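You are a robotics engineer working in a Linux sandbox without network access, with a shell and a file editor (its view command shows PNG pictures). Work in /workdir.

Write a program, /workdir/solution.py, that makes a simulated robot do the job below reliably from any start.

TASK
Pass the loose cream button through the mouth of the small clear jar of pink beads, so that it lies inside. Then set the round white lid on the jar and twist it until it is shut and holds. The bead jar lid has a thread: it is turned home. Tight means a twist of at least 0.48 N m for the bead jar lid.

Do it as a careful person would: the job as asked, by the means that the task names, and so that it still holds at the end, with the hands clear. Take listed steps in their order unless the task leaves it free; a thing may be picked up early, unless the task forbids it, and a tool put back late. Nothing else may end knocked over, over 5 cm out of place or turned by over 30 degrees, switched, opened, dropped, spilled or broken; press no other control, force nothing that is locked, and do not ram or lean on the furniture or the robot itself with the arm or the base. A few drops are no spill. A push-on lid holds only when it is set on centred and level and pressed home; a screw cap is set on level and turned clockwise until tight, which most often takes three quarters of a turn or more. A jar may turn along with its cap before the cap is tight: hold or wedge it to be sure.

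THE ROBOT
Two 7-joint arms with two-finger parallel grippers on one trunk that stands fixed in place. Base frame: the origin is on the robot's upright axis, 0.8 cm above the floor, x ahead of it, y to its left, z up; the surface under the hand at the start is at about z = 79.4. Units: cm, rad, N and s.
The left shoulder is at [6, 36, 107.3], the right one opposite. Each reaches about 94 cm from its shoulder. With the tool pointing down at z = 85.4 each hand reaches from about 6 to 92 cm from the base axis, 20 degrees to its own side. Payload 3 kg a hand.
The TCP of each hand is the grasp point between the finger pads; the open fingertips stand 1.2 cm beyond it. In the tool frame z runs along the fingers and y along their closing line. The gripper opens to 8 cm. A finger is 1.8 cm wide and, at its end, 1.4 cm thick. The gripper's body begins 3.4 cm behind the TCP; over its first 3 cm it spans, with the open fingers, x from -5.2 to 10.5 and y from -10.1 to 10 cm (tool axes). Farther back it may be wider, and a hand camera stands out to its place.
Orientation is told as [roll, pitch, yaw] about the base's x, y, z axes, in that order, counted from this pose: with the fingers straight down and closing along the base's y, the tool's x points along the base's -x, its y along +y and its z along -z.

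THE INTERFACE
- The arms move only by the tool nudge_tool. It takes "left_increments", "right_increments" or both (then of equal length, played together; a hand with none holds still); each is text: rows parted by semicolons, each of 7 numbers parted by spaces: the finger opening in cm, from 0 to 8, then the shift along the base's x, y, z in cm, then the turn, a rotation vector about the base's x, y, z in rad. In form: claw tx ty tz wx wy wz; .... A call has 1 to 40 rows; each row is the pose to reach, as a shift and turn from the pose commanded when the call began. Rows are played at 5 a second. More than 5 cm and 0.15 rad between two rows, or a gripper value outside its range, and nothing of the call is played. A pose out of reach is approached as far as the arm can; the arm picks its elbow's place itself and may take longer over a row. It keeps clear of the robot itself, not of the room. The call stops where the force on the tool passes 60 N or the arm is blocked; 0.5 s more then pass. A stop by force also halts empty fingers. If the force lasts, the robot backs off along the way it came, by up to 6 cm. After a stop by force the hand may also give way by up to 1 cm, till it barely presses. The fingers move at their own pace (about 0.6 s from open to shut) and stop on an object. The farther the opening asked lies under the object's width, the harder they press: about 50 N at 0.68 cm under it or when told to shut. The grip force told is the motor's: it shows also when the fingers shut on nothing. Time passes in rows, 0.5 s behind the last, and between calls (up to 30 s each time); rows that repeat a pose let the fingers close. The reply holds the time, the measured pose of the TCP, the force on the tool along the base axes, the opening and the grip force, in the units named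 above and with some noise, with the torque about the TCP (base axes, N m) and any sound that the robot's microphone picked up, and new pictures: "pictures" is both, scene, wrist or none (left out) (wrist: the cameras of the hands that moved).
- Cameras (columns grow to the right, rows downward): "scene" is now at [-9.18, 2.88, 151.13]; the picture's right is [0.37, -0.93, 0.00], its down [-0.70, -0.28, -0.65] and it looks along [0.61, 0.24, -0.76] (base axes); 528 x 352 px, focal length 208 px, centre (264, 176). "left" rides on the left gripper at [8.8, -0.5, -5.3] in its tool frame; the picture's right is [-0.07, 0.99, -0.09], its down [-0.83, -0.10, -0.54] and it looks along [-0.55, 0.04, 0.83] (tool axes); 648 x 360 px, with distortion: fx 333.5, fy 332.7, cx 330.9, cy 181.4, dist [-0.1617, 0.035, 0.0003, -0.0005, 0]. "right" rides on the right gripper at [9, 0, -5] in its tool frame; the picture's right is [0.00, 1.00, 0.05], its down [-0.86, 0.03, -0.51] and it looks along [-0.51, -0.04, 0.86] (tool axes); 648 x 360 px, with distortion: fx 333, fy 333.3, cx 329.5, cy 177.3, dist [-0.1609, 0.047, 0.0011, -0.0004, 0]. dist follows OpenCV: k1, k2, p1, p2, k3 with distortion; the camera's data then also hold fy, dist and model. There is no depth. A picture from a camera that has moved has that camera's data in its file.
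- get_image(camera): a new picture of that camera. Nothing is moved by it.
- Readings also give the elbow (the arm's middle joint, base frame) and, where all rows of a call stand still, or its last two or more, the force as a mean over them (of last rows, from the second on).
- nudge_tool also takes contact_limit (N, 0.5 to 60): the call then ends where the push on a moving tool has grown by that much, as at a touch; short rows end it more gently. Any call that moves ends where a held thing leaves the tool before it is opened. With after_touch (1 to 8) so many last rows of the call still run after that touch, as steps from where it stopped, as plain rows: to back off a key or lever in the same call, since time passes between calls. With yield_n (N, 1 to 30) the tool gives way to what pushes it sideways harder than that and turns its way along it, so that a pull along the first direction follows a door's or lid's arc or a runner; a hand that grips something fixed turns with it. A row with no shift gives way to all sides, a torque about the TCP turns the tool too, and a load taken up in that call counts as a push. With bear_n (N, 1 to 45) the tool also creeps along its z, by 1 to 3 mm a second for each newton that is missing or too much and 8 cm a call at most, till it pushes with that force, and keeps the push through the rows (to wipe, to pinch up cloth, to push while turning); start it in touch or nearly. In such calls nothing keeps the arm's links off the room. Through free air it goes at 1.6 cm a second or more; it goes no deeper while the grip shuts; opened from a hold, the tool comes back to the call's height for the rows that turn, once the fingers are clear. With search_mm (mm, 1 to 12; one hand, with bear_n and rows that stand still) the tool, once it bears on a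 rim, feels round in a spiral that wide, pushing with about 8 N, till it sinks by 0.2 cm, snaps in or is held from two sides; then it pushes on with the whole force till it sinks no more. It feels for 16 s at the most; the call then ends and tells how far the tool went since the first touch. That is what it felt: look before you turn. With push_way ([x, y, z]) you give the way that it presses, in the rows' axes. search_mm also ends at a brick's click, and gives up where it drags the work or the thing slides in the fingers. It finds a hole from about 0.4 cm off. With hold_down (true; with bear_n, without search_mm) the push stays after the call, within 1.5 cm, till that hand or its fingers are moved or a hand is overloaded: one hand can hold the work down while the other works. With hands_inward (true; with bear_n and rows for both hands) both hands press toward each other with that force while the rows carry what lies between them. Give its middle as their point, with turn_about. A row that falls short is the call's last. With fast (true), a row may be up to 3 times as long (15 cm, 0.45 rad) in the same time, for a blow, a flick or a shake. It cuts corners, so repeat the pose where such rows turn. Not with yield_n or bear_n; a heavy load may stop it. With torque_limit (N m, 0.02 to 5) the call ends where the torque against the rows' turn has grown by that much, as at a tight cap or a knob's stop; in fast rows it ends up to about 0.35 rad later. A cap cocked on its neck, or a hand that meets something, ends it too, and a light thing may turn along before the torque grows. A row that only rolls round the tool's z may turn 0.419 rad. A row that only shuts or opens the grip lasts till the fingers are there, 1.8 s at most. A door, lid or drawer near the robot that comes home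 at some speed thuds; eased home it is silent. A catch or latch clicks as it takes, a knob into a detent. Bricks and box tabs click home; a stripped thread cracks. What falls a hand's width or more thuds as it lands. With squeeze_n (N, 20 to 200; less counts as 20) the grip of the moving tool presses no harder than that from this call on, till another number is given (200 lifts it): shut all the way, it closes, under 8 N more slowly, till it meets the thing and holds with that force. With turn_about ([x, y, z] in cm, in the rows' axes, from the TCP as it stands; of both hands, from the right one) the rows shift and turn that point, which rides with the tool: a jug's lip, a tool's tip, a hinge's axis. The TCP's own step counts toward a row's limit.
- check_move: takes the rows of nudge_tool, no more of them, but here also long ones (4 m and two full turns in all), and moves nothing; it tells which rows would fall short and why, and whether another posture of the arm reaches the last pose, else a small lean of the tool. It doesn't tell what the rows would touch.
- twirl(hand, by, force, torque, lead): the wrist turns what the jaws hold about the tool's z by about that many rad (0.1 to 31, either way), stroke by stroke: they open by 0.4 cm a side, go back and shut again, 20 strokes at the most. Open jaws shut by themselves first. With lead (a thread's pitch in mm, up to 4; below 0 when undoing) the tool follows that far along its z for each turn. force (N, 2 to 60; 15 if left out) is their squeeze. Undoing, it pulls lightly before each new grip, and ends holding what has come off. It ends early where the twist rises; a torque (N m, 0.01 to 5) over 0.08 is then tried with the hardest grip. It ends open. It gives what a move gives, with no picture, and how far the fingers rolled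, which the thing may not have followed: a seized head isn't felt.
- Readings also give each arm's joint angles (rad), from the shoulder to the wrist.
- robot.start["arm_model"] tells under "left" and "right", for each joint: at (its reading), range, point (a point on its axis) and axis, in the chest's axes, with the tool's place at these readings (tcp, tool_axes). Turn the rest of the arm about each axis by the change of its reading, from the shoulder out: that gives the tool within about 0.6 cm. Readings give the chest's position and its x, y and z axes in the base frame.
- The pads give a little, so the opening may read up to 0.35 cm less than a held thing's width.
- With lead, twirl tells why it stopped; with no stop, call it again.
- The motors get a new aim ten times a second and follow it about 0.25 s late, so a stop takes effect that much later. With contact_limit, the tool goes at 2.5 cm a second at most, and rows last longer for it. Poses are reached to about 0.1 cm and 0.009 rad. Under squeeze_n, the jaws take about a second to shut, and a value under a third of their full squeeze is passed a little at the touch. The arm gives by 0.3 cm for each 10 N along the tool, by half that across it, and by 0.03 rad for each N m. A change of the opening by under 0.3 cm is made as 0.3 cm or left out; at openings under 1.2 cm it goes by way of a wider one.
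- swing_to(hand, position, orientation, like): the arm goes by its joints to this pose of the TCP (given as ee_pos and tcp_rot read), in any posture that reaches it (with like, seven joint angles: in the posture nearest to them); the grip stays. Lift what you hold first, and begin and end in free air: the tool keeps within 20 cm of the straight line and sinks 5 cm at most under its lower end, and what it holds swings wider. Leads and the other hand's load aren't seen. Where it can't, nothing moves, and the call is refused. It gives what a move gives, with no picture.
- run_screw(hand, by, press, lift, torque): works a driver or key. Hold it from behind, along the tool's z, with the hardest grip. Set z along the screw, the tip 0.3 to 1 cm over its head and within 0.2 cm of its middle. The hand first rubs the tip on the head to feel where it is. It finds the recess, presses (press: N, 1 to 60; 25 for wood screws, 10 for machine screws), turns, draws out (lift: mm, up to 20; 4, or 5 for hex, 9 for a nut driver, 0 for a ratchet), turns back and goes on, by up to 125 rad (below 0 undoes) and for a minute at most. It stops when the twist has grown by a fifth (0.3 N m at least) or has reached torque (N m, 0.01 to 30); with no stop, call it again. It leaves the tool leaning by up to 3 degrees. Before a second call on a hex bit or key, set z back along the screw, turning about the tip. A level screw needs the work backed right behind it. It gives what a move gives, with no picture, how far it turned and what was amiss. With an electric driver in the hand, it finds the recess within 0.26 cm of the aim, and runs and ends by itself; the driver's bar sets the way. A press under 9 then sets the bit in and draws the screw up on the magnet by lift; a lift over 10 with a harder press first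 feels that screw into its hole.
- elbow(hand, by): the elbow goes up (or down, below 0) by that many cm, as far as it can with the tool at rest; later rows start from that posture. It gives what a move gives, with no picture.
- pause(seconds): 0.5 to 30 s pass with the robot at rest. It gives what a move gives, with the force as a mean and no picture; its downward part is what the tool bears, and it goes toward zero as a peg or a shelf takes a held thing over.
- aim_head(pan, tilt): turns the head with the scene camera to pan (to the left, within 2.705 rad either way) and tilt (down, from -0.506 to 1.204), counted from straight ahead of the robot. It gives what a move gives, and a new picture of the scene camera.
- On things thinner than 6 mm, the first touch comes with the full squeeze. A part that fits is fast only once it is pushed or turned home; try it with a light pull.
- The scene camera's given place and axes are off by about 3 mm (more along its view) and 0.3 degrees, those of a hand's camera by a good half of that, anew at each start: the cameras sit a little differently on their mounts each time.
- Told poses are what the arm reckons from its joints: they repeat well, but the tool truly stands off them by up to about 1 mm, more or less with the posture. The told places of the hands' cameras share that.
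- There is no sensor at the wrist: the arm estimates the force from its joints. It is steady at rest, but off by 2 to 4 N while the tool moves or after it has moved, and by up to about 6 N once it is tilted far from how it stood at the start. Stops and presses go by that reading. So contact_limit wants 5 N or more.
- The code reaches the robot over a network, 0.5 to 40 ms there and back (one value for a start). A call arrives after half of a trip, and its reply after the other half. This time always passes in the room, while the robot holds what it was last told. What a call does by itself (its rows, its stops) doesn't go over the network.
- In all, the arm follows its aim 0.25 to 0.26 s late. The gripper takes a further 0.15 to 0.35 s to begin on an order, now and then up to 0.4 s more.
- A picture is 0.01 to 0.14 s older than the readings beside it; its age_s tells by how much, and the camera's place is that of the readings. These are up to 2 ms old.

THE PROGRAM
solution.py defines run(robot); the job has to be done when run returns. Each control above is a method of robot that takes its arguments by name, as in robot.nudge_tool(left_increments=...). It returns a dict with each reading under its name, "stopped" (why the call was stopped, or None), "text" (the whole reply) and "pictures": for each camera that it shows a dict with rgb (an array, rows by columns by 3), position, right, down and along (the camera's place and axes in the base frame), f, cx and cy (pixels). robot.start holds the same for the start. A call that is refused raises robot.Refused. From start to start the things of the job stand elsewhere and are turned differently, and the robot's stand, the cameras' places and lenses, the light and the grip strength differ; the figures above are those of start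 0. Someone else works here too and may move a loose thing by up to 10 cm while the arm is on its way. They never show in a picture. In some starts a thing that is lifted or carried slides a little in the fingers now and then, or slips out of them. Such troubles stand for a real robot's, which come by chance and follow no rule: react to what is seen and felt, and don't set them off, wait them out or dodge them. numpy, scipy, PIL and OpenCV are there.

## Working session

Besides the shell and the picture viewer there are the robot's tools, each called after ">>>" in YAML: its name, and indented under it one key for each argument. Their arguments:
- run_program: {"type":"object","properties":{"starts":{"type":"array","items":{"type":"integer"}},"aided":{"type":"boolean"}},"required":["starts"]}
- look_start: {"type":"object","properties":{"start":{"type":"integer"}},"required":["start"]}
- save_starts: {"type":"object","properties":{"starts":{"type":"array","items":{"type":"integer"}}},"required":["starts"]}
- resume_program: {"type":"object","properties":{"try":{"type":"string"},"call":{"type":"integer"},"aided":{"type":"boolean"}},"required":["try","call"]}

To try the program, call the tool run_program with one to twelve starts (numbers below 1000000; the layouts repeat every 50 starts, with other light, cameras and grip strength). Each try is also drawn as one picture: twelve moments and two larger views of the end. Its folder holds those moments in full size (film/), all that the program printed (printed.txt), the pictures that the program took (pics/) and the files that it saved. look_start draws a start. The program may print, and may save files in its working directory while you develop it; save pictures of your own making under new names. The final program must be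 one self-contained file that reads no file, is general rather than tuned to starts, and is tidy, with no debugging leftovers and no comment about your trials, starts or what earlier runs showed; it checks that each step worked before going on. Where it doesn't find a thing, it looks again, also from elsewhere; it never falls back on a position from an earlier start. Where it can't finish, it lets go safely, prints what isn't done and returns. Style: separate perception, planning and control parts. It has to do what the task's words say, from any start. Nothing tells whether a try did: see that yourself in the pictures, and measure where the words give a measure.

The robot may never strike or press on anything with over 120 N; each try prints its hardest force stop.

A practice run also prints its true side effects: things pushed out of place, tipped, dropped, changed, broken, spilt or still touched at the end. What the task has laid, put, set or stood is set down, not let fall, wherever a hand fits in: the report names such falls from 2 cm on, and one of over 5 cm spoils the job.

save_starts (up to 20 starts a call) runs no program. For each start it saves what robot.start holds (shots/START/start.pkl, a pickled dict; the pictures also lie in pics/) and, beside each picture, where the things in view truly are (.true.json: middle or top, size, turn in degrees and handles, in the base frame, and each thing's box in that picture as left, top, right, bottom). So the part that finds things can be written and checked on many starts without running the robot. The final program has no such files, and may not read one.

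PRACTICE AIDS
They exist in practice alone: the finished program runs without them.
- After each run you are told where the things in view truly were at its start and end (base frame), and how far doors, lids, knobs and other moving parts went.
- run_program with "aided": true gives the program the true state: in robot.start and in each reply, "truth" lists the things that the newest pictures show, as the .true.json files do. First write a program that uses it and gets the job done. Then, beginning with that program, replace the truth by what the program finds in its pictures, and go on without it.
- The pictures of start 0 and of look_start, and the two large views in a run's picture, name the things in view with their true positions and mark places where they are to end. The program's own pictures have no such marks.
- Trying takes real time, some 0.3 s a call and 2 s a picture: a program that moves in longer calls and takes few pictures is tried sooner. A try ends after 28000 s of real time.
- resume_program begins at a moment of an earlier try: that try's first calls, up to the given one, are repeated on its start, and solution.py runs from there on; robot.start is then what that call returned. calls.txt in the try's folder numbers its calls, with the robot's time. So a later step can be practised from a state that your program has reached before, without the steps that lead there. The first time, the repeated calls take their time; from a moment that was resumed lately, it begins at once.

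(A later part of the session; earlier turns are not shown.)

```bash
cd /workdir && cat src/c_plan.py
```

```text
# =============================================================================
# Planning
# =============================================================================

class Build:
    """The shape and the range of one arm's hand."""

    def __init__(self, hand, start, tcp, tool_axes):
        model, camera = start["arm_model"][hand], start["pictures"][hand]
        self.side = 1 if hand == "left" else -1
        self.shoulder = np.add(start["chest position"], model["point"][0])
        self.easy_posture = [*model["at"][:6], 0.0]
        self.wrist_range = sorted(self.side * np.array(model["range"][6]))
        self.lens = (camera["position"] - tcp) @ tool_axes
        sight = camera["along"] @ tool_axes
        self.camera_tilt = float(np.arctan2(-sight[0], sight[2]))
        housing = self.lens - 1.45 * sight
        sway = Rotation.from_euler("y", -self.camera_tilt)
        self.body = np.vstack([
            self._box((-2.1, -10.2, -10.5), (2.1, 10.2, -3.4)),         # gripper
            self._box((-5.2, -1.5, -8.0), (-2.1, 1.5, -4.5)),           # plug
            self._box((-4.6, -9.5, -14.0), (4.6, 9.5, -10.5)),          # flange
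            self._box((-6.0, -12.0, -28.0), (6.0, 12.0, -14.0), 2.0),   # wrist
            housing + sway.apply(self._box((-1.6,) * 3, (1.6,) * 3)),   # camera
            np.linspace((3.0, 0.0, -8.3), housing + (0, 0, 1), 8)])     # its bracket

    @staticmethod
    def _box(low, high, step=1.1):
        sides = [np.linspace(a, b, int(np.ceil((b - a) / step)) + 1) for a, b in zip(low, high)]
        return np.array(list(product(*sides)))

    def shape(self, opening):
        """Points that fill the hand, in the tool frame."""
        finger = np.vstack([self._box((-PAD_HALF_WIDTH, 0, -1.5), (PAD_HALF_WIDTH, 1.5, FINGERTIP)),
                            self._box((-1.1, 0, -3.4), (1.1, 2.6, -1.5))]) + (0, opening / 2, 0)
        return np.vstack([self.body, finger, finger * (1, -1, 1)])

    @staticmethod
    def plug_drop(lean):
        """How far the gripper's plug hangs below the TCP when the hand lies nearly flat."""
        return 5.2 * np.sin(lean) - 4.5 * np.cos(lean)

    def lean_range(self, height):
        """The least and the greatest lean at which the hand clears a table so far below its TCP."""
        leans = [lean for lean in np.arange(-0.9, 1.3, 0.01)
                 if Pose(height * UP, 0.0, lean).to_base(self.body)[:, 2].min() > 0.25]
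        return leans[0], leans[-1]

    def bearing(self, xy):
        """The yaw at which the wrist is at ease over a place."""
        return float(np.arctan2(xy[1] - self.shoulder[1], xy[0] - self.shoulder[0]))

    def yaws(self, xy):
        """The yaws that the wrist allows over a place, fingers down."""
        return self.bearing(xy) + np.arange(self.wrist_range[0] + 0.5, self.wrist_range[1] - 0.5, 0.15)

    def strain(self, places):
        """How ill it suits the arm to work over these places: too far out, or too close in."""
        reach = np.linalg.norm(np.atleast_2d(places) - self.shoulder[:2], axis=1)
        return 0.02 * reach.max() + 0.5 * max(reach.max() - 72.0, 0.0) + 0.5 * max(33.0 - reach.min(), 0.0)

    def looking_from(self, eye, yaw, tilt):
        """The pose whose camera is at `eye` and looks `tilt` ahead of straight down."""
        return Pose.placing(self.lens, eye, yaw, self.camera_tilt - tilt)


def clearance(points, things):
    """The least distance between the points and the things."""
    least = np.inf
    for thing in things:
        aside = np.linalg.norm(points[:, :2] - thing.xy, axis=1) - thing.radius
        above = points[:, 2] - thing.top
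        outside = np.hypot(np.maximum(aside, 0), np.maximum(above, 0))
        least = min(least, (outside + np.minimum(np.maximum(aside, above), 0)).min())
    return float(least)


def rise_to_clear(shape, poses, scene):
    """By how much the poses must rise for the hand to pass over everything."""
    points = np.vstack([pose.to_base(shape) for pose in poses])
    floor = np.full(len(points), scene.table + CROSSING_HEIGHT)
    for thing in scene.obstacles():
        over = np.linalg.norm(points[:, :2] - thing.xy, axis=1) < thing.radius + 3.0
        floor[over] = np.maximum(floor[over], thing.top + 2.0)
    return max(0.0, float((floor - points[:, 2]).max()))


def route(shape, start, goal, scene):
    """Corners of a way to `goal`: straight up, across over everything, straight down."""
    ends = [pose.shifted(UP * rise_to_clear(shape, [pose], scene)) for pose in (start, goal)]
    rise = rise_to_clear(shape, ends[0].steps_to(ends[1], 2.0, 0.15), scene)
    return [pose.shifted(UP * rise) for pose in ends] + [goal]


def rest_pose(build):
    return Pose(np.array([36.0, 48.0 * build.side, 118.0]), 0.0)


def drawn_back(build, pose, scene):
    """A pose high over the table and not far out, from which the arm can swing freely."""
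    too_far = max(level_distance(pose.position, build.shoulder) - 60.0, 0.0)
    nearer = pose.shifted(-too_far * heading(build.bearing(pose.position)))
    return nearer.at_height(max(pose.position[2], scene.table + 24.0))


def survey_poses(builds, shift):
    """Poses of both hands from which their cameras cover the work area."""
    stations = ((30, 0.35, 42, -42), (30, 0.35, 15, -15), (48, 0.2, 2, -48), (48, 0.2, 30, -24))
    return [[build.looking_from(np.array([x, left if build.side > 0 else right, 122.0]) + shift, 0.0, tilt)
             for build in builds] for x, tilt, left, right in stations]


def top_grasps(build, thing, scene, leans=GRASP_LEANS):
    """Poses for taking a flat thing from above, the best first, as (merit, pose)."""
    shape, obstacles = build.shape(thing.opening), scene.beside(thing)
    tips = thing.top - min(thing.height, LID_GRIP_DEPTH)
    grasps = []
    for yaw, lean in product(build.yaws(thing.xy), leans):
        # Leaning fingers reach down with the corners of their pads only.
        contact = np.array([-0.5 * np.sign(lean) - 0.4 * lean, 0.0, FINGERTIP])
        pose = Pose.placing(contact, at(thing.xy, tips), yaw, lean)
        pose = pose.shifted((tips - pose.fingertip_height) * UP)
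        room = clearance(pose.to_base(shape), obstacles)
        if room > 0.15:
            grasps.append((min(room, 2.0) - 3.0 * abs(lean) - 0.2 * abs(yaw - build.bearing(thing.xy)), pose))
    return sorted(grasps, key=lambda grasp: -grasp[0])


def merit_as_carrier(build, thing, scene):
    """How well an arm can take a thing and bring it to the jar."""
    grasps = top_grasps(build, thing, scene)
    return (grasps[0][0] if grasps else -3.0) - build.strain(np.linspace(thing.xy, scene.jar.xy, 12))


def bare_spots(scene):
    return [scene.middle + (0.0, aside) for aside in np.arange(4.0 - BARE_STRIP[1], BARE_STRIP[1], 4.0)]


def common_spot(builds, thing, scene):
    """A spot for a thing that both arms reach well, with room all round it."""
    def merit(spot):
        room = clearance(at(spot, scene.table)[None], scene.beside(thing))
        return min(room, 11.0) / 3 - max(build.strain(spot) for build in builds)

    return max(bare_spots(scene), key=merit)


def placings(build, thing, held, pose, spot, scene):
    """Poses that lay a held thing flat at a spot, those that are nearest to `pose` in yaw first."""
    shape, obstacles = build.shape(WIDE_OPEN), scene.beside(thing)
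    places = [Pose.placing(held, at(spot, scene.table), yaw, pose.lean) for yaw in build.yaws(spot)[::2]]
    return sorted((place for place in places if clearance(place.to_base(shape), obstacles) > 1.0),
                  key=lambda place: abs(place.yaw - pose.yaw))


def tipping_push(build, disc, facing, scene):
    """First and last pose of a push that lays down a disc which stands on its edge."""
    spot = at(disc.xy, disc.foot + 1.2 * disc.radius + FINGERTIP)
    square_on = [yaw for yaw in build.yaws(disc.xy) if abs(np.sin(2 * (yaw - facing))) < 0.16]
    pushes = [[Pose(spot + way * along * heading(facing), yaw) for along in (-3.2, 0.5 * disc.radius)]
              for yaw, way in product(square_on, (1, -1))]

    def merit(poses):
        room = clearance(np.vstack([pose.to_base(build.shape(NEARLY_SHUT)) for pose in poses]), scene.beside(disc))
        return min(room, 3.0) - 0.2 * abs(poses[0].yaw - build.bearing(disc.xy))

    return max(pushes, key=merit)


def turnover_strokes(build, lid):
    """Two quarter turns that stand a lid on its edge and lay it down on its other face.

    Each is a list of poses from the grip to the release, for a lid at the origin and a yaw of 0.
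    """
    along, across = 1.0, 0.35   # from the lid's middle to the TCP, by the lid's axis
    flat, on_edge, aloft = lid.height / 2 + along, lid.radius, lid.radius + 1.5
    flat_least, flat_most = build.lean_range(flat)
    edge_least, edge_most = build.lean_range(on_edge)[0], build.lean_range(on_edge + across)[1]
    ends = [(Pose(at((-across, 0.0), flat), 0.0, flat_least),
             Pose(at((along, 0.0), on_edge + across), 0.0, min(flat_least + np.pi / 2, edge_most))),
            (Pose(at((-along, 0.0), on_edge), 0.0, edge_least),
             Pose(flat * UP, 0.0, min(edge_least + np.pi / 2, flat_most)))]
    return [[first, first.at_height(aloft), last.at_height(aloft), last] for first, last in ends]


def transposed(poses, origin, yaw):
    """Poses that are laid out for the origin and a yaw of 0, brought to another place and yaw."""
    turn = Rotation.from_euler("z", yaw)
    return [Pose(origin + turn.apply(pose.position), yaw, pose.lean) for pose in poses]


def turnovers(build, scene, spots):
    """Ways of turning the lid over at these spots, the best first, as (spot, strokes)."""
    shape, pattern = build.shape(WIDE_OPEN), turnover_strokes(build, scene.lid)
    options = []
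    for spot, swing in product(spots, np.arange(-0.6, 0.61, 0.3)):
        strokes = [transposed(poses, at(spot, scene.table), build.side * (np.pi / 2 + swing)) for poses in pattern]
        room = clearance(np.vstack([pose.to_base(shape) for pose in chain(*strokes)]), [scene.jar, *scene.glasses])
        off_middle = np.abs(spot - scene.middle)
        if room > 1.0 and all(off_middle < BARE_STRIP):
            merit = min(room, 4.0) / 2 - abs(swing) - 0.02 * off_middle[1] - build.strain(spot)
            options.append((merit, spot, strokes))
    return [option[1:] for option in sorted(options, key=lambda option: -option[0])]


def yaws_over_jar(build, scene):
    """The yaws, in rising order, at which a hand on top of the jar is clear of the glasses."""
    shape, jar = build.shape(WIDE_OPEN), scene.jar
    return [yaw for yaw in build.yaws(jar.xy)
            if clearance(Pose(at(jar.xy, jar.top), yaw).to_base(shape), scene.glasses) > 1.0]


def free_yaw(build, near, scene):
    return min(yaws_over_jar(build, scene) or [near], key=lambda yaw: abs(yaw - near))


def turning_arc(build, scene):
    """First and last yaw of the longest clockwise turn that a hand can make on top of the jar."""
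    bearing = build.bearing(scene.jar.xy)
    yaws = np.array([yaw for yaw in yaws_over_jar(build, scene) if abs(yaw - bearing) < 1.6])
    arc = max(np.split(yaws, np.nonzero(np.diff(yaws) > 0.2)[0] + 1), key=len)
    return (arc[-1], arc[0]) if len(arc) else (bearing, bearing)


@dataclass
class SideGrasp:
    """A grasp on the jar or on its lid by a hand that comes in from the side."""
    yaw: float
    lean: float
    short: float    # how far the TCP stays short of the jar's axis
    z: float

    def poses(self, axis, turned=0.0):
        """Where the approach begins and where it ends."""
        outward = np.sign(self.lean) * heading(self.yaw + turned)
        grasp = Pose(at(axis, self.z) + self.short * outward, self.yaw + turned, self.lean)
        return [grasp.shifted(4.5 * outward + 2.0 * UP), grasp]


def tightening_grasps(holder, twister, scene):
    """Grasps on the jar and on its lid from opposite sides, as (merit, hold, twist)."""
    axis, lid = scene.jar.xy, scene.lid
    twist_z = lid.top - lid.height / 2 + 0.85   # the pads' lowest corners are on the lid
    # The holding hand lies as flat as it can between the table and the other hand's fingers.
    for hold_lean in (1.22, 1.17, 1.12):
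        hold_z = scene.table + 0.65 + holder.plug_drop(hold_lean)
        most_skew = np.clip((twist_z - hold_z - 2.5) / 1.6, 0.0, 0.5) - TWIST_STROKE / 2
        if most_skew > 0.05:
            break
    options = []
    for swing, skew in product(np.arange(-0.9, 0.91, 0.15), (-most_skew, 0.0, most_skew)):
        yaw = holder.side * (np.pi / 2 + swing)
        hold = SideGrasp(yaw, hold_lean, 0.45, hold_z)
        twist = SideGrasp(yaw + holder.side * skew, -0.87, 0.33, twist_z)
        twist_poses = twist.poses(axis, TWIST_STROKE / 2) + twist.poses(axis, -TWIST_STROKE / 2)
        points = np.vstack([pose.to_base(holder.shape(WIDE_OPEN)) for pose in hold.poses(axis)]
                           + [pose.to_base(twister.shape(WIDE_OPEN)) for pose in twist_poses])
        room = clearance(points, scene.glasses)
        # A wrist is at ease when its hand lies across the arm, not along it.
        across = (holder.side * (hold.yaw - holder.bearing(axis)),
                  holder.side * (twist.yaw - twister.bearing(axis)))
        strain = 0.5 * (across[0] - 2.0) ** 2 + 2.0 * min(across[1] - 1.2, 0.0) ** 2
        if room > 0.8:
            options.append((min(room, 4.0) / 2 - strain - abs(skew) - 0.3 * abs(swing), hold, twist))
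    return options
```

```bash
cd /workdir && sed -n 1,380p src/d_ctrl.py
```

```text
# =============================================================================
# Control
# =============================================================================

class Setback(Exception):
    """A step has not worked."""


class Link:
    """The robot, with its newest readings."""

    def __init__(self, robot):
        self.robot, self.readings = robot, dict(robot.start)

    def call(self, control, **arguments):
        try:
            reply = getattr(self.robot, control)(**arguments)
        except self.robot.Refused as refusal:
            raise Setback(f"{control} was refused: {refusal}") from refusal
        self.readings.update(reply)
        dev_reply(control, arguments, reply)  # DEV
        return reply


class Arm:
    """One arm with its gripper and its camera."""

    def __init__(self, link, hand):
        self.link, self.hand = link, hand
        self.yaw = 0.0                      # as last commanded, not wrapped
        self.opening = WIDE_OPEN            # as last commanded
        self.camera_error = np.zeros(2)     # along and across the hand's heading, once measured
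        self.dead_ends = 0                  # places that it could not reach in the present step
        self.build = Build(hand, link.readings, self.pose.position, self.axes)

    def read(self, name):
        return np.array(self.link.readings[f"{self.hand}_{name}"], float)

    @property
    def axes(self):
        return Rotation.from_euler("xyz", self.read("tcp_rot")).as_matrix() @ FINGERS_DOWN

    @property
    def pose(self):
        _, lean, yaw = self.read("tcp_rot")
        return Pose(self.read("ee_pos"), np.unwrap([self.yaw, yaw])[1], lean)

    @property
    def gap(self):
        return float(self.read("finger_gap"))

    @property
    def holding(self):
        return self.opening == 0 and self.gap > 0.15

    def twist_about(self, axis):
        """The torque on the hand about an upright axis."""
        lever = self.pose.position - at(axis, 0.0)
        return float(self.read("ft_torque")[2] + np.cross(lever / 100, self.read("contact_force"))[2])

    def look(self):
        self.link.call("pause", seconds=0.5)
        picture = self.link.call("get_image", camera=self.hand)["pictures"][self.hand]
        return View(picture, self.pose.position, self.axes, self.gap)

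    def _rows(self, poses):
        """Rows that lead through the poses, after levelling the hand if it has been left askew."""
        askew, *changes = ([*(pose.position - self.pose.position),
                            *Rotation.from_matrix(pose.axes @ self.axes.T).as_rotvec()] for pose in (self.pose, *poses))
        levelling = np.linspace(np.zeros(6), askew, int(np.linalg.norm(askew) / 0.06) + 1)[1:]
        rows = (" ".join(f"{value:.4f}" for value in (self.opening, *change)) for change in (*levelling, *changes))
        return {f"{self.hand}_increments": "; ".join(rows)}

    def _steps(self, corners, stride, turn):
        legs = zip([self.pose, *corners], corners)
        return [step for start, end in legs for step in start.steps_to(end, stride, turn)]

    def can_follow(self, corners):
        reply = self.link.call("check_move", **self._rows(self._steps(corners, 15.0, 0.6)))
        return "every row is in reach" in reply["text"]

    def play(self, poses, **options):
        """Run through closely spaced poses; tell why that stopped, if it did."""
        for first in range(0, len(poses), 20):
            reply = self.link.call("nudge_tool", **self._rows(poses[first:first + 20]), **options)
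            self.yaw = self.pose.yaw
            if reply["stopped"]:
                return reply["stopped"]
            if "out of reach" in reply["text"]:
                raise self.dead_end("falls short of its goal")
        return None

    def move(self, *corners, **options):
        """Go straight from corner to corner; nothing may be in the way."""
        pace = (2.0, 0.1) if self.holding else (4.0, 0.13)
        stopped = self.play(self._steps(corners, *pace), **options)
        if stopped:
            raise Setback(stopped)

    def dead_end(self, why):
        self.dead_ends += 1
        return Setback(f"the {self.hand} hand {why}")

    def swing_to(self, goal):
        """Go by the joints, into an easy posture."""
        stopped = self.link.call("swing_to", hand=self.hand, position=goal.position.tolist(),
                                 orientation=[0.0, goal.lean, goal.yaw], like=self.build.easy_posture)["stopped"]
        self.yaw = goal.yaw
        if stopped:
            raise Setback(stopped)

    def move_gently(self, goal):
        self.move(goal, contact_limit=10)

    def settle_on(self, goal):
        """Take out what is left of the error after a move."""
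        for _ in range(3):
            if level_distance(self.pose.position, goal.position) > 0.03:
                self.move(goal)

    def lower(self, onto, force=6.0, stride=0.15):
        """Sink slowly toward a pose below; tell whether something was touched."""
        stopped = self.play(self._steps([onto], stride, 0.1), contact_limit=force)
        if stopped and "as much as was asked" not in stopped:
            raise Setback(stopped)
        return bool(stopped)

    def rise(self, by):
        self.move(self.pose.shifted(by * UP))

    def end_press(self):
        """Take back the arm's aim, which a press leaves up to a centimetre below the hand."""
        self.play([self.pose.shifted(UP)])

    def turn_about(self, axis, angle):
        """Turn on by a small angle about an upright axis, and stand till the forces are steady."""
        row = f"{self.opening:.2f} 0 0 0 0 0 {angle:.4f}"
        pivot = [*map(float, axis - self.pose.position[:2]), 0.0]
        reply = self.link.call("nudge_tool", **{f"{self.hand}_increments": "; ".join([row] * 4)}, turn_about=pivot)
        if reply["stopped"]:
            raise Setback(reply["stopped"])

    def stand(self, **options):
        row = f"{self.opening:.2f} 0 0 0 0 0 0"
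        self.link.call("nudge_tool", **{f"{self.hand}_increments": "; ".join([row] * 3)}, **options)

    def set_fingers(self, opening, **options):
        self.opening = min(opening, WIDE_OPEN)
        self.stand(**options)

    def ease_open(self):
        """Take off the squeeze first, then open by small steps."""
        gap = self.gap
        for more in (0.05, 0.4, 0.8):
            self.set_fingers(gap + more)

    def release(self, thing):
        """Let go of a thing; if it clings to a pad, set it back and rub it off."""
        watched = self.holding and not thing.on_edge
        self.ease_open()
        for rub in (-0.4 * UP, 0.8 * heading(self.pose.yaw), -0.4 * UP):
            if not (watched and self._drags(thing)):
                return
            print("   !! clings")  # DEV
            self.set_fingers(0.0, squeeze_n=20)
            self.ease_open()
            place = self.pose
            self.move(place.shifted(rub))
            self.move(place)

    def _drags(self, thing):
        """Open the fingers further; tell whether the thing goes along with one of them."""
        before, gap = self.look(), self.gap
        self.set_fingers(gap + 1.2)
        return has_shifted(before, self.look(), thing, self.axes[:, 1] * (self.gap - gap) / 2)

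    def grip(self, thing, force):
        self.set_fingers(0.0, squeeze_n=force)
        self.check_grip(thing)

    def check_grip(self, thing):
        if abs(self.gap + PAD_GIVE - 2 * thing.radius) > 0.3 + 0.1 * thing.radius:
            raise Setback(f"the {thing.kind} is not between the fingers (they are {self.gap:.2f} cm apart)")


class Job:
    """The steps of the task."""

    def __init__(self, robot):
        self.link = Link(robot)
        self.arms = [Arm(self.link, hand) for hand in ("left", "right")]
        self.scene = Scene()
        self.surveys = 0
        self.setbacks = 0           # in the present step
        self.button_taken = False
        self.seat_height = None     # of the lid, before it is turned
        self.turned = 0.0
        self.way_back = {}          # for each arm that is at a thing: how to put it down or let go of it

    def run(self):
        steps = [("putting the button into the jar", self.put_button_in),
                 ("setting the lid on the jar", self.seat_lid),
                 ("turning the lid home", self.turn_lid_home),
                 ("tightening the lid", self.tighten_lid)]
        while steps and self.attempt(*steps[0]):
            steps.pop(0)
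        self.attempt("taking the hands away", self.rest_arms)
        print("Not done: " + ", ".join(name for name, _ in steps) if steps else "The job is done.")

    def attempt(self, name, step):
        for arm in self.arms:
            arm.dead_ends = 0
        self.setbacks = 0
        while self.setbacks < ATTEMPTS:
            try:
                self.let_go()
                step()
                print("   ok:", name, self.link.readings["clock"])  # DEV
                return True
            except Exception as setback:  # Whatever has gone wrong, the hands are to let go first.
                if not isinstance(setback, Setback): import traceback; print("BUG", traceback.format_exc())  # DEV
                print(f"Setback in {name}: {setback}")
                self.setbacks += 1
        return False

    def in_turn(self, options):
        """The options in their order of merit; after repeated setbacks others come first."""
        skip = (0, 0, 5, 10, 3)[self.setbacks % 5] % max(len(options), 1)
        return options[skip:] + options[:skip]

    # ---- Getting about ------------------------------------------------------

    def route(self, arm, goal, start=None):
        return route(arm.build.shape(WIDE_OPEN), start or arm.pose, goal, self.scene)

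    def travel(self, arm, goal):
        """Cross over the things, then come down among them with care."""
        *crossing, _ = self.route(arm, goal)
        arm.move(*crossing)
        if crossing[-1].position[2] > goal.position[2]:
            arm.move_gently(goal)

    def rest_arms(self, but=None):
        for arm in self.arms:
            rest = rest_pose(arm.build)
            if arm is but or np.linalg.norm(arm.pose.position - rest.position) < 1.0:
                continue
            if self.scene.table is None:
                arm.rise(max(rest.position[2] - 6.0 - arm.pose.position[2], 0.0))
            else:
                self.travel(arm, drawn_back(arm.build, arm.pose, self.scene))
            try:
                arm.swing_to(rest)
            except Setback:
                arm.move(rest)

    def let_go(self):
        """Put down what is carried and draw the hands back from the things."""
        for arm in reversed(list(self.way_back)):
            self.way_back[arm]()
            del self.way_back[arm]

    # ---- Finding things -----------------------------------------------------

    def survey(self, *needed):
        """Look over the whole table, unless the places of these things are known."""
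        scene = self.scene
        if all(getattr(scene, kind) for kind in needed):
            return
        self.rest_arms()
        shift = SURVEY_SHIFTS[self.surveys % len(SURVEY_SHIFTS)]
        self.surveys += 1
        views = []
        for poses in survey_poses([arm.build for arm in self.arms], shift):
            # The hand that goes outward moves first.
            for arm, pose in sorted(zip(self.arms, poses), key=lambda pair: -abs(pair[1].position[1])):
                arm.opening = WIDE_OPEN
                arm.move(pose)
                views.append(arm.look())
        if scene.table is None:
            scene.table = table_height(views)
        scene.glasses = find_glasses(views, scene.table)
        for kind in needed:
            if getattr(scene, kind) is None:
                away_from = scene.obstacles() if kind == "button" else ()
                thing = find_anywhere(views, scene.models(kind), away_from, scene.misses(kind))
                if thing is None:
                    raise Setback(f"the {kind} is nowhere to be seen")
                setattr(scene, kind, thing)
        scene.glasses = [glass for glass in scene.glasses if level_distance(glass.xy, scene.jar.xy) > glass.radius]
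        if scene.middle is None:
            scene.middle = np.mean([getattr(scene, kind).xy for kind in needed], 0)
        print("   survey", round(scene.table, 2), [(t.kind, t.xy) for t in scene.obstacles()])  # DEV

    def way_to_look(self, arm, thing, yaw, height=LOOK_HEIGHTS[0]):
        """Corners of a way that ends with the camera right over a thing."""
        pose = arm.build.looking_from(at(thing.xy, self.scene.table + height), yaw, 0.15)
        *crossing, _ = self.route(arm, pose)
        return [*crossing, pose.shifted(UP * rise_to_clear(arm.build.shape(WIDE_OPEN), [pose], self.scene))]

    def sight(self, arm, thing, yaw):
        """Bring the camera right over a thing, which may have been moved; tell where it shows."""
        heights, recentred = list(LOOK_HEIGHTS), 0
        while heights and recentred < 4:
            arm.move(*self.way_to_look(arm, thing, yaw, heights.pop(0)))
            view = arm.look()
            xy = find_near(view, thing, 2.0)
            if xy is None:
                xy = find_near(view, thing, 13.0)
            if xy is None:
                continue
            if level_distance(xy, thing.xy) > 0.8:
                thing.xy, heights, recentred = xy, list(LOOK_HEIGHTS), recentred + 1
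            elif outline := fit_outline(view, replace(thing, xy=xy)):
                xy, thing.radius = outline
                return xy
        self.scene.lose(thing)
        raise Setback(f"the {thing.kind} is no longer where it was")

    def locate(self, arm, thing):
        """Measure a thing's place; the first time from opposite sides, for the camera's own error."""
        bearing = arm.build.bearing(thing.xy)
        sides = sorted((bearing - np.pi / 2, bearing + np.pi / 2), key=lambda yaw: abs(yaw - arm.pose.yaw))
        yaws = [yaw for yaw in self.in_turn(sides) if arm.can_follow(self.way_to_look(arm, thing, yaw))]
        if not yaws:
            raise arm.dead_end(f"cannot look down on the {thing.kind}")
        if thing.on_edge:
            self.tip_over(arm, thing, yaws[0])
        frame = np.array([heading(yaws[0])[:2], heading(yaws[0] + np.pi / 2)[:2]])
        seen = self.sight(arm, thing, yaws[0])
        if len(yaws) == 2 and not arm.camera_error.any() and arm.can_follow(self.way_to_look(arm, thing, yaws[1])):
            error = frame @ (seen - self.sight(arm, thing, yaws[1])) / 2
            if np.linalg.norm(error) > 0.7:
                raise Setback(f"the {thing.kind} has moved between two looks")
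            arm.camera_error = error
        thing.xy = seen - arm.camera_error @ frame
        dev_check("locate", thing, arm.camera_error)  # DEV

    def tip_over(self, arm, disc, yaw):
        """Lay down the button or the lid, if a close look bears out that it stands on its edge."""
        arm.move(*self.way_to_look(arm, disc, yaw, LOOK_HEIGHTS[1]))
        bars = find_on_edge(arm.look(), Grid.around(disc.xy, 2 * disc.radius + 3.0, 0.1), disc)
        disc.on_edge = False
        if bars:
            disc.xy, facing = bars[0]
            first, last = tipping_push(arm.build, disc, facing, self.scene)
            print("   !! tip over", disc.xy, round(facing, 2), first)  # DEV
            arm.set_fingers(NEARLY_SHUT)
            self.travel(arm, first)
            arm.move_gently(last)

    # ---- Taking things ------------------------------------------------------

    def carrier_for(self, thing):
        """The arm that is to bring a thing to the jar; the other one makes room."""
        arm = max(self.arms, key=lambda arm: (-arm.dead_ends, merit_as_carrier(arm.build, thing, self.scene)))
        self.rest_arms(but=arm)
        return arm

    def hand_over(self, thing, take):
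        """If neither arm has got a thing to the jar, have one of them lay it where both reach it."""
        if all(arm.dead_ends for arm in self.arms):
            giver = self.carrier_for(thing)
            self.locate(giver, thing)
            held = take(giver, self.reach_for(giver, thing, for_jar=False))
            self.lay_aside(giver, thing, held, common_spot([arm.build for arm in self.arms], thing, self.scene))
            for arm in self.arms:
                arm.dead_ends = 0

    def reach_for(self, arm, thing, leans=GRASP_LEANS, for_jar=True):
        """Bring the open fingers just over a thing; give the pose for gripping it."""
        jar = self.scene.jar
        arm.set_fingers(thing.opening)
        for _, grasp in self.in_turn(top_grasps(arm.build, thing, self.scene, leans)[:30]):
            on_jar = Pose(at(jar.xy, jar.top), free_yaw(arm.build, grasp.yaw, self.scene))
            if arm.can_follow(self.route(arm, grasp) + (self.route(arm, on_jar, start=grasp) if for_jar else [])):
                break
        else:
```

```bash
cd /workdir && sed -n 381,722p src/d_ctrl.py
```

```text
            raise arm.dead_end(f"has no way to fetch the {thing.kind}")
        print("   grasp", arm.hand, round(_, 2), round(grasp.yaw, 2), grasp.lean)  # DEV
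        hover = grasp.shifted((1.1 + 0.63 * thing.radius) * UP)  # The camera sees all of the thing from here.
        self.travel(arm, hover)
        arm.settle_on(hover)
        return grasp

    @staticmethod
    def check_in_place(arm, thing, tolerance):
        if not shows_in_place(arm.look(), thing, tolerance):
            raise Setback(f"the {thing.kind} does not show where the hand expects it")

    def pick_up(self, arm, thing, force):
        """Grip a thing where the fingers are; give the middle of its underside in the tool frame."""
        self.way_back[arm] = partial(self.set_down, arm, thing, arm.pose)
        arm.grip(thing, force)
        thing.resize((arm.gap + PAD_GIVE) / 2)
        return (at(thing.xy, thing.foot) - arm.pose.position) @ arm.axes * (1, 0, 1)

    def lay_aside(self, arm, thing, held, spot):
        """Put what the hand holds down at another spot on the table."""
        print("   !! aside", thing.kind, spot)  # DEV
        for place in placings(arm.build, thing, held, arm.pose, spot, self.scene):
            if arm.can_follow(self.route(arm, place)):
                self.way_back[arm] = partial(self.set_down, arm, thing, place)
                self.let_go()
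                return
        raise arm.dead_end(f"cannot lay the {thing.kind} aside")

    def set_down(self, arm, thing, place):
        """Bring the hand to `place` and let go of the thing there, unless it has slipped out."""
        arm.set_fingers(0.0)
        if arm.holding:
            if level_distance(arm.pose.position, place.position) > 0.5:
                arm.move(*self.route(arm, place)[:-1])
            arm.lower(place.shifted(-0.6 * UP), force=7.0)
        thing.xy, thing.foot = arm.pose.position[:2], self.scene.table
        arm.release(thing)

    def release_lid(self, arm):
        arm.release(self.scene.lid)
        arm.end_press()

    # ---- The button ---------------------------------------------------------

    def put_button_in(self):
        scene = self.scene
        if self.button_taken and self.sees_button_inside():
            return
        self.survey("jar", "lid", "button")
        button, jar = scene.button, scene.jar
        self.hand_over(button, self.take_button)
        arm = self.carrier_for(button)
        self.locate(arm, jar)
        self.locate(arm, button)
        held = self.take_button(arm, self.reach_for(arm, button))
        self.locate(arm, jar)
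        arm.check_grip(button)
        yaw = free_yaw(arm.build, arm.pose.yaw, scene)
        on_rim = Pose.placing((held[0], 0.0, FINGERTIP), at(jar.xy, jar.top), yaw)
        self.travel(arm, on_rim.shifted(1.5 * UP))
        arm.settle_on(on_rim.shifted(1.5 * UP))
        self.check_in_place(arm, jar, 1.5)
        if not arm.lower(on_rim.shifted(-1.3 * UP), force=5.0):
            raise Setback("the fingers do not meet the jar's rim")
        arm.rise(0.3)
        del self.way_back[arm]
        arm.set_fingers(arm.gap + 0.6)
        button.xy = jar.xy
        dev_check("rim", jar, scene.table)  # DEV
        if not self.sees_button_inside():
            raise Setback("the button does not show in the jar")

    def take_button(self, arm, grasp):
        """Feel for the table on both sides of the button, and grip it just above."""
        scene = self.scene
        # Until the table has been touched its height is rough, and so is a place that is seen at a slant.
        self.check_in_place(arm, scene.button, 0.8 if self.button_taken else 2.0)
        if not arm.lower(grasp.shifted(-2.5 * UP), stride=0.06):
            raise Setback("the fingers do not meet the table")
        if not self.button_taken:
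            scene.shift_level(arm.pose.fingertip_height - scene.table)
        arm.rise(0.08)
        held = self.pick_up(arm, scene.button, 20)
        self.button_taken = True
        return held

    def sees_button_inside(self):
        self.survey("jar")
        scene, arm = self.scene, self.arm_at(self.scene.jar)
        self.locate(arm, scene.jar)
        inside = shows_button_inside(arm.look(), scene.jar, scene.button or scene.models("button")[0])
        if inside:
            scene.button = None
        return inside

    def arm_at(self, thing):
        """The arm that is at work near a thing, unless the other one reaches it much better."""
        def effort(arm):
            return arm.dead_ends, arm.build.strain(thing.xy) + (level_distance(arm.pose.position, thing.xy) > 12.0)

        arm = min(self.arms, key=effort)
        self.rest_arms(but=arm)
        return arm

    # ---- The lid ------------------------------------------------------------

    def seat_lid(self):
        scene = self.scene
        self.survey("jar", "lid")
        lid, jar = scene.lid, scene.jar
        self.hand_over(lid, self.take_lid)
        arm = self.carrier_for(lid)
        ready = self.lid_lies_ready(arm)
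        if not ready and not self.plan_turnover(arm, [lid.xy]):
            held = self.take_lid(arm, self.reach_for(arm, lid, for_jar=False))
            if scene.jar_is_covered and self.lid_has_caught(arm):
                self.leave_lid_on_jar(arm, held, least_depth=0.0)
                return
            self.lay_lid_aside(arm, held)
            ready = self.lid_lies_ready(arm)
        if not ready:
            self.turn_lid_over(arm)
        dev_flip(self, arm)  # DEV
        jar.resize(lid.radius)
        self.locate(arm, jar)
        grasp = self.reach_for(arm, lid, leans=[0.0])
        self.check_in_place(arm, lid, 0.8)
        held = self.take_lid(arm, grasp)
        jar.xy = jar.xy + dev_offset()  # DEV
        self.lower_onto_neck(arm, held)
        self.leave_lid_on_jar(arm, held, least_depth=SEATED_DEPTH)

    def lid_lies_ready(self, arm):
        """Measure the lid's place; tell whether it lies on the table, top up, with room for the hand."""
        scene = self.scene
        self.locate(arm, scene.lid)
        return (not scene.jar_is_covered and not shows_hollow(arm.look(), scene.lid)
                and bool(top_grasps(arm.build, scene.lid, scene, leans=[0.0])))

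    def take_lid(self, arm, grasp):
        if arm.lower(grasp) and arm.pose.position[2] > grasp.position[2] + 0.35:
            raise Setback("the fingers have come down on the lid")
        held = self.pick_up(arm, self.scene.lid, 40)
        self.scene.jar.resize(self.scene.lid.radius)
        return held

    def plan_turnover(self, arm, spots):
        """The best of these spots for turning the lid over, and the strokes there; None if none will do."""
        for spot, strokes in turnovers(arm.build, self.scene, spots)[:25]:
            first, *others = chain(*strokes)
            if arm.can_follow(self.route(arm, first) + others):
                return spot, strokes
        return None

    def lay_lid_aside(self, arm, held):
        """Take the lid to a spot with room for any work on it."""
        plan = self.plan_turnover(arm, bare_spots(self.scene))
        if not plan:
            raise arm.dead_end("finds no free spot for the lid")
        self.lay_aside(arm, self.scene.lid, held, plan[0])

    def turn_lid_over(self, arm):
        """Right a lid that has fallen on its back."""
        lid = self.scene.lid
        plan = self.plan_turnover(arm, [lid.xy])
        if not plan:
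            raise arm.dead_end("has no room to turn the lid over")
        _, strokes = plan
        print("   !! turn over", lid.xy, round(strokes[0][0].yaw, 2), [round(s[k].lean, 2) for s in strokes for k in (0, 3)])  # DEV
        self.travel(arm, strokes[0][1])
        for grasp, *aloft, release in strokes:
            arm.set_fingers(lid.opening)
            arm.move_gently(grasp)
            self.way_back[arm] = arm.ease_open
            arm.grip(lid, 25)
            self.way_back[arm] = partial(self.set_down, arm, lid, release)
            lid.on_edge = not lid.on_edge
            arm.move(*aloft)
            self.let_go()
        if not self.lid_lies_ready(arm):
            raise Setback("the lid still lies on its back")

    def lower_onto_neck(self, arm, held):
        """Set the lid on the jar's rim at one spot after another, till it sinks over the neck."""
        jar, lid = self.scene.jar, self.scene.lid
        on_rim = Pose.placing(held, at(jar.xy, jar.top), free_yaw(arm.build, arm.pose.yaw, self.scene))
        self.travel(arm, on_rim.shifted(1.2 * UP))
        for offset in (np.zeros(3), *SEATING_PLAY * spokes(6)):
            arm.check_grip(lid)
            self.check_in_place(arm, jar, 1.5)
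            arm.settle_on(on_rim.shifted(offset).at_height(arm.pose.position[2]))
            if not arm.lower(on_rim.shifted(offset - 2 * NECK_DEPTH * lid.radius * UP)):
                raise Setback("the lid does not meet the jar")
            print("   touch", offset[:2], np.round(arm.pose.position - on_rim.position, 2), arm.read("contact_force"))  # DEV
            if on_rim.position[2] - arm.pose.position[2] > SEATED_DEPTH * lid.radius or self.lid_has_caught(arm):
                return
        raise Setback("the lid does not go over the jar's neck")

    def lid_has_caught(self, arm):
        """Lift the lid a little; if the jar comes along, set it down again."""
        before, start = arm.look(), arm.pose
        arm.rise(0.8)
        caught = has_shifted(before, arm.look(), self.scene.jar, arm.pose.position - start.position)
        if caught:
            arm.lower(start.shifted(-0.3 * UP))
        return caught

    def leave_lid_on_jar(self, arm, held, least_depth):
        """Let go of the lid, and feel whether it lies round the neck."""
        scene, jar, lid = self.scene, self.scene.jar, self.scene.lid
        lid.xy, lid.foot = arm.pose.to_base(held)[:2], jar.top - NECK_DEPTH * lid.radius
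        self.seat_height, self.turned = lid.foot, 0.0
        self.way_back[arm] = partial(self.release_lid, arm)
        self.let_go()
        self.feel_lid_top(arm)
        if jar.top - lid.foot < least_depth * lid.radius:
            raise Setback("the lid lies on the rim, not round the neck")
        jar.xy, scene.lid_seated = lid.xy, True
        self.seat_height = max(self.seat_height, lid.foot)

    def feel_lid_top(self, arm):
        """Measure the lid's height by a light press of the fingertips on its middle."""
        scene, lid = self.scene, self.scene.lid
        above = Pose(at(lid.xy, lid.top + FINGERTIP + 1.2), arm.pose.yaw)
        arm.move(arm.pose.at_height(above.position[2]), above)
        arm.set_fingers(NEARLY_SHUT)
        if not arm.lower(above.at_height(scene.jar.top - 0.4 + FINGERTIP)):
            scene.lose(lid)
            scene.lid_seated = False
            raise Setback("the lid is not on the jar")
        lid.foot = arm.pose.fingertip_height - lid.height
        print("   lid below rim", round(scene.jar.top - lid.foot, 2), round((scene.jar.top - lid.foot) / lid.radius, 3))  # DEV
        arm.rise(1.0)

    def locate_closed_jar(self):
        """Find the jar anew, by its lid; give the arm that has looked."""
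        self.survey("lid")
        arm = self.arm_at(self.scene.lid)
        self.locate(arm, self.scene.lid)
        self.scene.jar.xy = self.scene.lid.xy
        return arm

    def turn_lid_home(self):
        """Turn the lid down its thread from above, bearing on it so that the jar stands still."""
        if not self.scene.lid_seated:
            self.seat_lid()
        arm, lid = self.locate_closed_jar(), self.scene.lid
        first, last = turning_arc(arm.build, self.scene)
        if first - last < 0.3:
            raise arm.dead_end("has no room to turn the lid")
        while self.turned < TURN_HOME - 0.01:
            stroke = min(first - last, TURN_HOME / 2, TURN_HOME - self.turned)
            arm.set_fingers(lid.opening)
            self.travel(arm, Pose(at(lid.xy, lid.top - LID_GRIP_DEPTH + FINGERTIP), first))
            self.way_back[arm] = partial(self.release_lid, arm)
            arm.grip(lid, 40)
            before = arm.pose
            self.turned += stroke
            arm.move(replace(before, yaw=before.yaw - stroke), bear_n=15)
            lid.foot += arm.pose.position[2] - before.position[2]
            print("   stroke", np.round(arm.pose.position - before.position, 2), arm.read("contact_force"))  # DEV
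            self.let_go()
        self.feel_lid_top(arm)
        if lid.foot > self.seat_height - 0.12:
            self.scene.lid_seated = False
            raise Setback("the thread has not drawn the lid down")

    def tighten_lid(self):
        """Hold the jar with one hand and twist the lid tight with the other."""
        self.locate_closed_jar()
        self.rest_arms()
        jar, lid = self.scene.jar, self.scene.lid
        holder, hold, twister, twist = self.plan_tightening()
        self.come_beside(holder, hold.poses(jar.xy)[0])
        self.check_in_place(holder, lid, 1.0)
        self.close_in(holder, *hold.poses(jar.xy), release=partial(holder.release, lid))
        holder.grip(jar, 200)
        beside, wound_up = twist.poses(jar.xy, TWIST_STROKE / 2)
        self.come_beside(twister, beside)
        self.close_in(twister, beside, wound_up, release=twister.ease_open)
        twists = [self.twist_stroke(holder, twister)]
        # The jar may slip round in the holding fingers for a while before it holds.
        while len(twists) < 16 and twists[-1] < TWIST_AIM and np.sum(np.array(twists) > TWIST_ENOUGH) < 2:
            twister.ease_open()
            twister.set_fingers(lid.opening)
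            twister.move_gently(wound_up)
            twists.append(self.twist_stroke(holder, twister))
        if max(twists) < TWIST_ENOUGH:
            raise Setback("the lid does not get tight")
        self.let_go()
        self.check_in_place(holder, lid, 1.5)
        print(f"The lid is tightened with {max(twists):.2f} N m.")

    def plan_tightening(self):
        options = [(merit, holder, hold, twister, twist)
                   for holder, twister in (self.arms, self.arms[::-1])
                   for merit, hold, twist in tightening_grasps(holder.build, twister.build, self.scene)]
        axis = self.scene.jar.xy
        for _, holder, hold, twister, twist in self.in_turn(sorted(options, key=lambda option: -option[0])):
            ways = ((holder, hold.poses(axis)),
                    (twister, twist.poses(axis, TWIST_STROKE / 2) + twist.poses(axis, -TWIST_STROKE / 2)[1:]))
            if all(arm.can_follow(self.route(arm, poses[0]) + poses[1:]) for arm, poses in ways):
                print("   plan", round(_, 2), holder.hand, np.round([*vars(hold).values(), *vars(twist).values()], 2))  # DEV
                return holder, hold, twister, twist
        raise Setback("the hands cannot both get at the jar")

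    def come_beside(self, arm, beside):
        arm.set_fingers(WIDE_OPEN)
        self.travel(arm, beside)

    def close_in(self, arm, beside, grasp, release):
        def back_off():
            if arm.holding:
                release()
            arm.set_fingers(WIDE_OPEN)
            arm.move(beside)

        self.way_back[arm] = back_off
        arm.move_gently(grasp)
        arm.settle_on(grasp)

    def twist_stroke(self, holder, twister):
        """Turn the lid on in small steps; give the greatest twist that both hands have felt."""
        axis = self.scene.jar.xy
        idle = [arm.twist_about(axis) for arm in (holder, twister)]
        twister.grip(self.scene.lid, 200)
        turned, twist, most = 0.0, 0.0, 0.0
        while turned < TWIST_STROKE and twist < TWIST_AIM:
            step = 0.03 if twist < 0.3 else 0.012
            twister.turn_about(axis, -step)
            turned += step
            felt = [idle[0] - holder.twist_about(axis), twister.twist_about(axis) - idle[1]]
            print("%.2f/%.2f" % tuple(felt), end=" ")  # DEV
            twist = min(felt)
            most = max(most, twist)
        print(holder.gap, twister.gap, holder.read("grasp_force"), holder.read("contact_force"))  # DEV
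        return most


def run(robot):
    Job(robot).run()
```

```bash
cd /workdir && cat src/z_dev.py; cat dev/lg2.py; cat dev/t14.py; cat dev/ed.py
```

```text
DEV_TRUTH = {}
DEV_NAMES = {'lid': 'bead jar lid', 'button': 'button', 'jar': 'bead jar'}
DEV_REC = []
DEV_N = [0]
np.set_printoptions(precision=2, suppress=True, linewidth=200, legacy='1.25')


import builtins
def print(*a, **k):
    if 'file' in k:
        return builtins.print(*a, **k)
    with open('dev.txt', 'a') as f:
        builtins.print(*a, **k, file=f)
    if isinstance(a[0], str) and (a[0][0].isalpha() or a[0].startswith('   !!')):
        builtins.print(*a, **k)


def dev_reply(control, arguments, reply):
    t = reply.get('truth')
    if t:
        t = t if isinstance(t, list) else t['things']
        for x in t:
            if 'centre' in x and x['name'] in DEV_NAMES.values():
                DEV_TRUTH[x['name']] = x
    extra = [x for x in reply['text'].split('\n') if any(w in x for w in ('sound', 'heard', 'thud', 'crack', 'click', 'left the', 'slid'))]
    if extra:
        print('   !!', reply.get('clock'), extra)
    hand = arguments.get('hand') or arguments.get('camera') or ('left' if 'left_increments' in arguments else 'right')
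    rows = arguments.get(hand + '_increments', '').split(';')
    DEV_N[0] += 1
    if control not in ('pause', 'get_image'):
        with open('log.txt', 'a') as f:
            print(DEV_N[0], reply.get('clock'), control[:5], hand[0], len(rows), np.array(rows[-1].split(), float), {k: v for k, v in arguments.items() if k in ('contact_limit', 'bear_n', 'squeeze_n', 'search_mm')} or '', '->',
                  *[np.array(reply.get(f'{hand}_{k}')) for k in ('ee_pos', 'tcp_rot', 'contact_force', 'finger_gap', 'joint angles')], (reply['stopped'] or '')[:130],
                  [DEV_TRUTH[n]['centre'] for n in DEV_NAMES.values() if n in DEV_TRUTH],
                  [x[:300] for x in reply['text'].split('\n') if not x.startswith(('left_', 'right_', 'clock', 'chest', 'head', 'left joints', 'right joints', 'stopped', 'truth', 'every row'))] or '', file=f)
    if control == 'check_move' and 'every row is in reach' not in reply['text']:
        print('   check:', reply['text'][:160].replace('\n', ' '))


def dev_check(tag, thing, extra=None):
    t = DEV_TRUTH.get(DEV_NAMES[thing.kind])
    if t:
        print('  ', tag, thing.kind, 'err', thing.xy - t['centre'][:2], 'dia', round(2 * thing.radius, 2), t['size'], 'z', round(thing.foot, 2), round(thing.top, 2), t['foot_top_z'], extra)
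    else:
        print('  ', tag, thing.kind, thing.xy, 'dia', round(2 * thing.radius, 2), 'z', round(thing.foot, 2), round(thing.top, 2), extra)


DEV_MODES = {}
DEV_COUNT = {}


def dev_event(name):
    """The fault to inject at this event, if any."""
    DEV_COUNT[name] = DEV_COUNT.get(name, 0) + 1
    if 'bead jar' not in DEV_TRUTH:
        return None
    c = DEV_TRUTH['bead jar']['centre']
    for xy, mode in DEV_MODES.items():
        if (xy is None or level_distance(xy, c) < 0.9) and (name, DEV_COUNT[name]) in mode:
            print('   !! inject', name, DEV_COUNT[name])
            return mode[name, DEV_COUNT[name]]


def dev_offset():
    return np.array(dev_event('offset') or (0.0, 0.0))


def dev_flip(job, arm):
    """Turn the lid on its back, to try the recovery."""
    if dev_event('stand'):
        lid = job.scene.lid
        job.lay_lid_aside(arm, job.take_lid(arm, job.reach_for(arm, lid)))
        job.lid_lies_ready(arm)
        grasp, *aloft, release = job.plan_turnover(arm, [lid.xy])[1][0]
        job.travel(arm, aloft[0]); arm.set_fingers(lid.opening); arm.move_gently(grasp); arm.grip(lid, 25); arm.move(*aloft)
        job.set_down(arm, lid, release); arm.set_fingers(8)
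        arm.rise(12)
        job.link.call('nudge_tool', **{arm.hand + '_increments': '8 0 0 0 0 0.1 0.05; 8 0 0 0 0 0.2 0.1; 8 0 0 0 0 0.3 0.15'})
        raise Setback('injected: lid left standing, hand askew')
    if dev_event('flip'):
        job.lay_lid_aside(arm, job.take_lid(arm, job.reach_for(arm, job.scene.lid)))
        job.lid_lies_ready(arm)
        job.turn_lid_over(arm)


def dev_faults():
    locate, play = Job.locate, Arm.play
    def new_locate(self, arm, thing):
        locate(self, arm, thing)
        shift = dev_event('locate ' + thing.kind)
        if shift:
            thing.xy = thing.xy + shift
    def new_play(self, poses, **options):
        r = play(self, poses, **options)
        if self.holding and dev_event('carry lid' if self.gap > 4 else 'carry button'):
            self.link.call('nudge_tool', **{self.hand + '_increments': '; '.join([f'{self.gap + 0.5} 0 0 0 0 0 0'] * 3)})
            self.link.call('nudge_tool', **{self.hand + '_increments': '; '.join(['0 0 0 0 0 0 0'] * 3)})
            return 'injected: the held thing left the tool'
        return r
    Job.locate, Arm.play = new_locate, new_play


def dev_wrap():
    import pickle, copy
    g = globals()
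    init = View.__init__
    def new_init(self, picture, tcp, tool_axes, gap):
        init(self, picture, tcp, tool_axes, gap)
        self.raw = (picture, tcp, tool_axes, gap)
    View.__init__ = new_init
    depth = [0]
    def wrap(name):
        f = g[name]
        def w(view, *a, **k):
            args = copy.deepcopy(a)
            depth[0] += 1
            try:
                r = f(view, *a, **k)
            finally:
                depth[0] -= 1
            if not depth[0]:
                DEV_REC.append(dict(f=name, raw=[v.raw for v in view] if isinstance(view, list) else view.raw, args=args, result=copy.deepcopy(r), truth=dict(DEV_TRUTH)))
            return r
        g[name] = w
    for name in list(g):
        if name.startswith(('find_near', 'find_anywhere', 'fit_outline', 'shows_')):
            wrap(name)
    run0 = g['run']
    def run(robot):
        try:
            run0(robot)
        finally:
            for r in DEV_REC:
                r['args'] = [vars(a) if isinstance(a, Thing) else (vars(a[0]) if i == 0 else ()) if isinstance(a, list) else a for i, a in enumerate(r['args'])]
                r['result'] = r['result'].xy if isinstance(r['result'], Thing) else r['result']
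            pickle.dump(DEV_REC, open('rec.pkl', 'wb'))
    g['run'] = run


dev_wrap()
dev_faults()
import re,sys,numpy as np
np.set_printoptions(precision=2,suppress=True,linewidth=200)
for l in open(f'runs/{sys.argv[1]}/log.txt'):
    p=l.split(None,5)
    if p[2]!='nudge' or not float(sys.argv[2])<=float(p[1])<=float(sys.argv[3]): continue
    ar=re.findall(r'\[([-\d\. e+]*)\]',l)
    row=np.array(ar[0].split(),float); pos=np.array(ar[1].split(),float); rot=np.array(ar[2].split(),float)
    gap=float(re.search(r'\] ([\d\.]+) \[',l).group(1))
    m=re.search(r'\[\[.*?\]\]',l); T=eval(m.group(0)) if m else [0,0,0]
    print(p[0],p[3],row[0].round(1),pos,rot[2],'F',*ar[3].split(),'g',gap,'lid',*T[0],'jar',*T[2], 'T' if 'as much' in l else '')
exec(open('dev/rec.py').read())
J={36:(50.5,6.4,76.1),37:(59.3,-12,81.7),38:(51.5,-11.8,75.6),39:(48.2,21.9,85.3),40:(67.3,14.8,84.4),41:(38.5,1.4,80.6),42:(39.8,11.4,85.7),43:(55.6,2.3,75.2),44:(47.5,20.1,75.4),45:(48.1,-9.7,83.7)}
rn='047'
if len(sys.argv)>1: rn,J=sys.argv[1],eval(sys.argv[2])
tiles=[]
for s,c in J.items():
    run=f'{rn}_start{s}'; c=np.array(c); vs=[(k,picview(run,k)) for k in picnames(run)]
    def crop(k,v,half):
        px,_=v.project(c+(0,0,.6)); h=int(half*333/np.linalg.norm(v.eye-c))
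        im=cv2.getRectSubPix(cv2.imread(f'runs/{run}/pics/{k}.png'),(2*h,2*h),tuple(map(float,px)))
        return label(cv2.resize((255*(im/255.)**0.7).astype(np.uint8),(240,240),interpolation=cv2.INTER_CUBIC),f'{s} {k}')
    above=[(k,v) for k,v in vs if level_distance(v.eye,c)<1.2 and v.eye[2]-c[2]<25]
    tiles.append(np.vstack([crop(*above[-3],4),crop(*vs[-1],5.5)]))
while len(tiles)%5: tiles.append(0*tiles[0])
cv2.imwrite(f'view/check_{rn}.png',np.vstack([np.hstack(tiles[i:i+5]) for i in range(0,len(tiles),5)]))
def edit(p,*pairs):
    p='/workdir/src/'+p+'.py'; s=open(p).read()
    for pr in pairs:
        if len(pr)==2:
            assert s.count(pr[0])==1,(s.count(pr[0]),pr[0]); s=s.replace(*pr)
        else:
            a=s.index(pr[0]); b=s.index(pr[1],a+1) if pr[1] else len(s); s=s[:a]+pr[2]+s[b:]
    open(p,'w').write(s)
```

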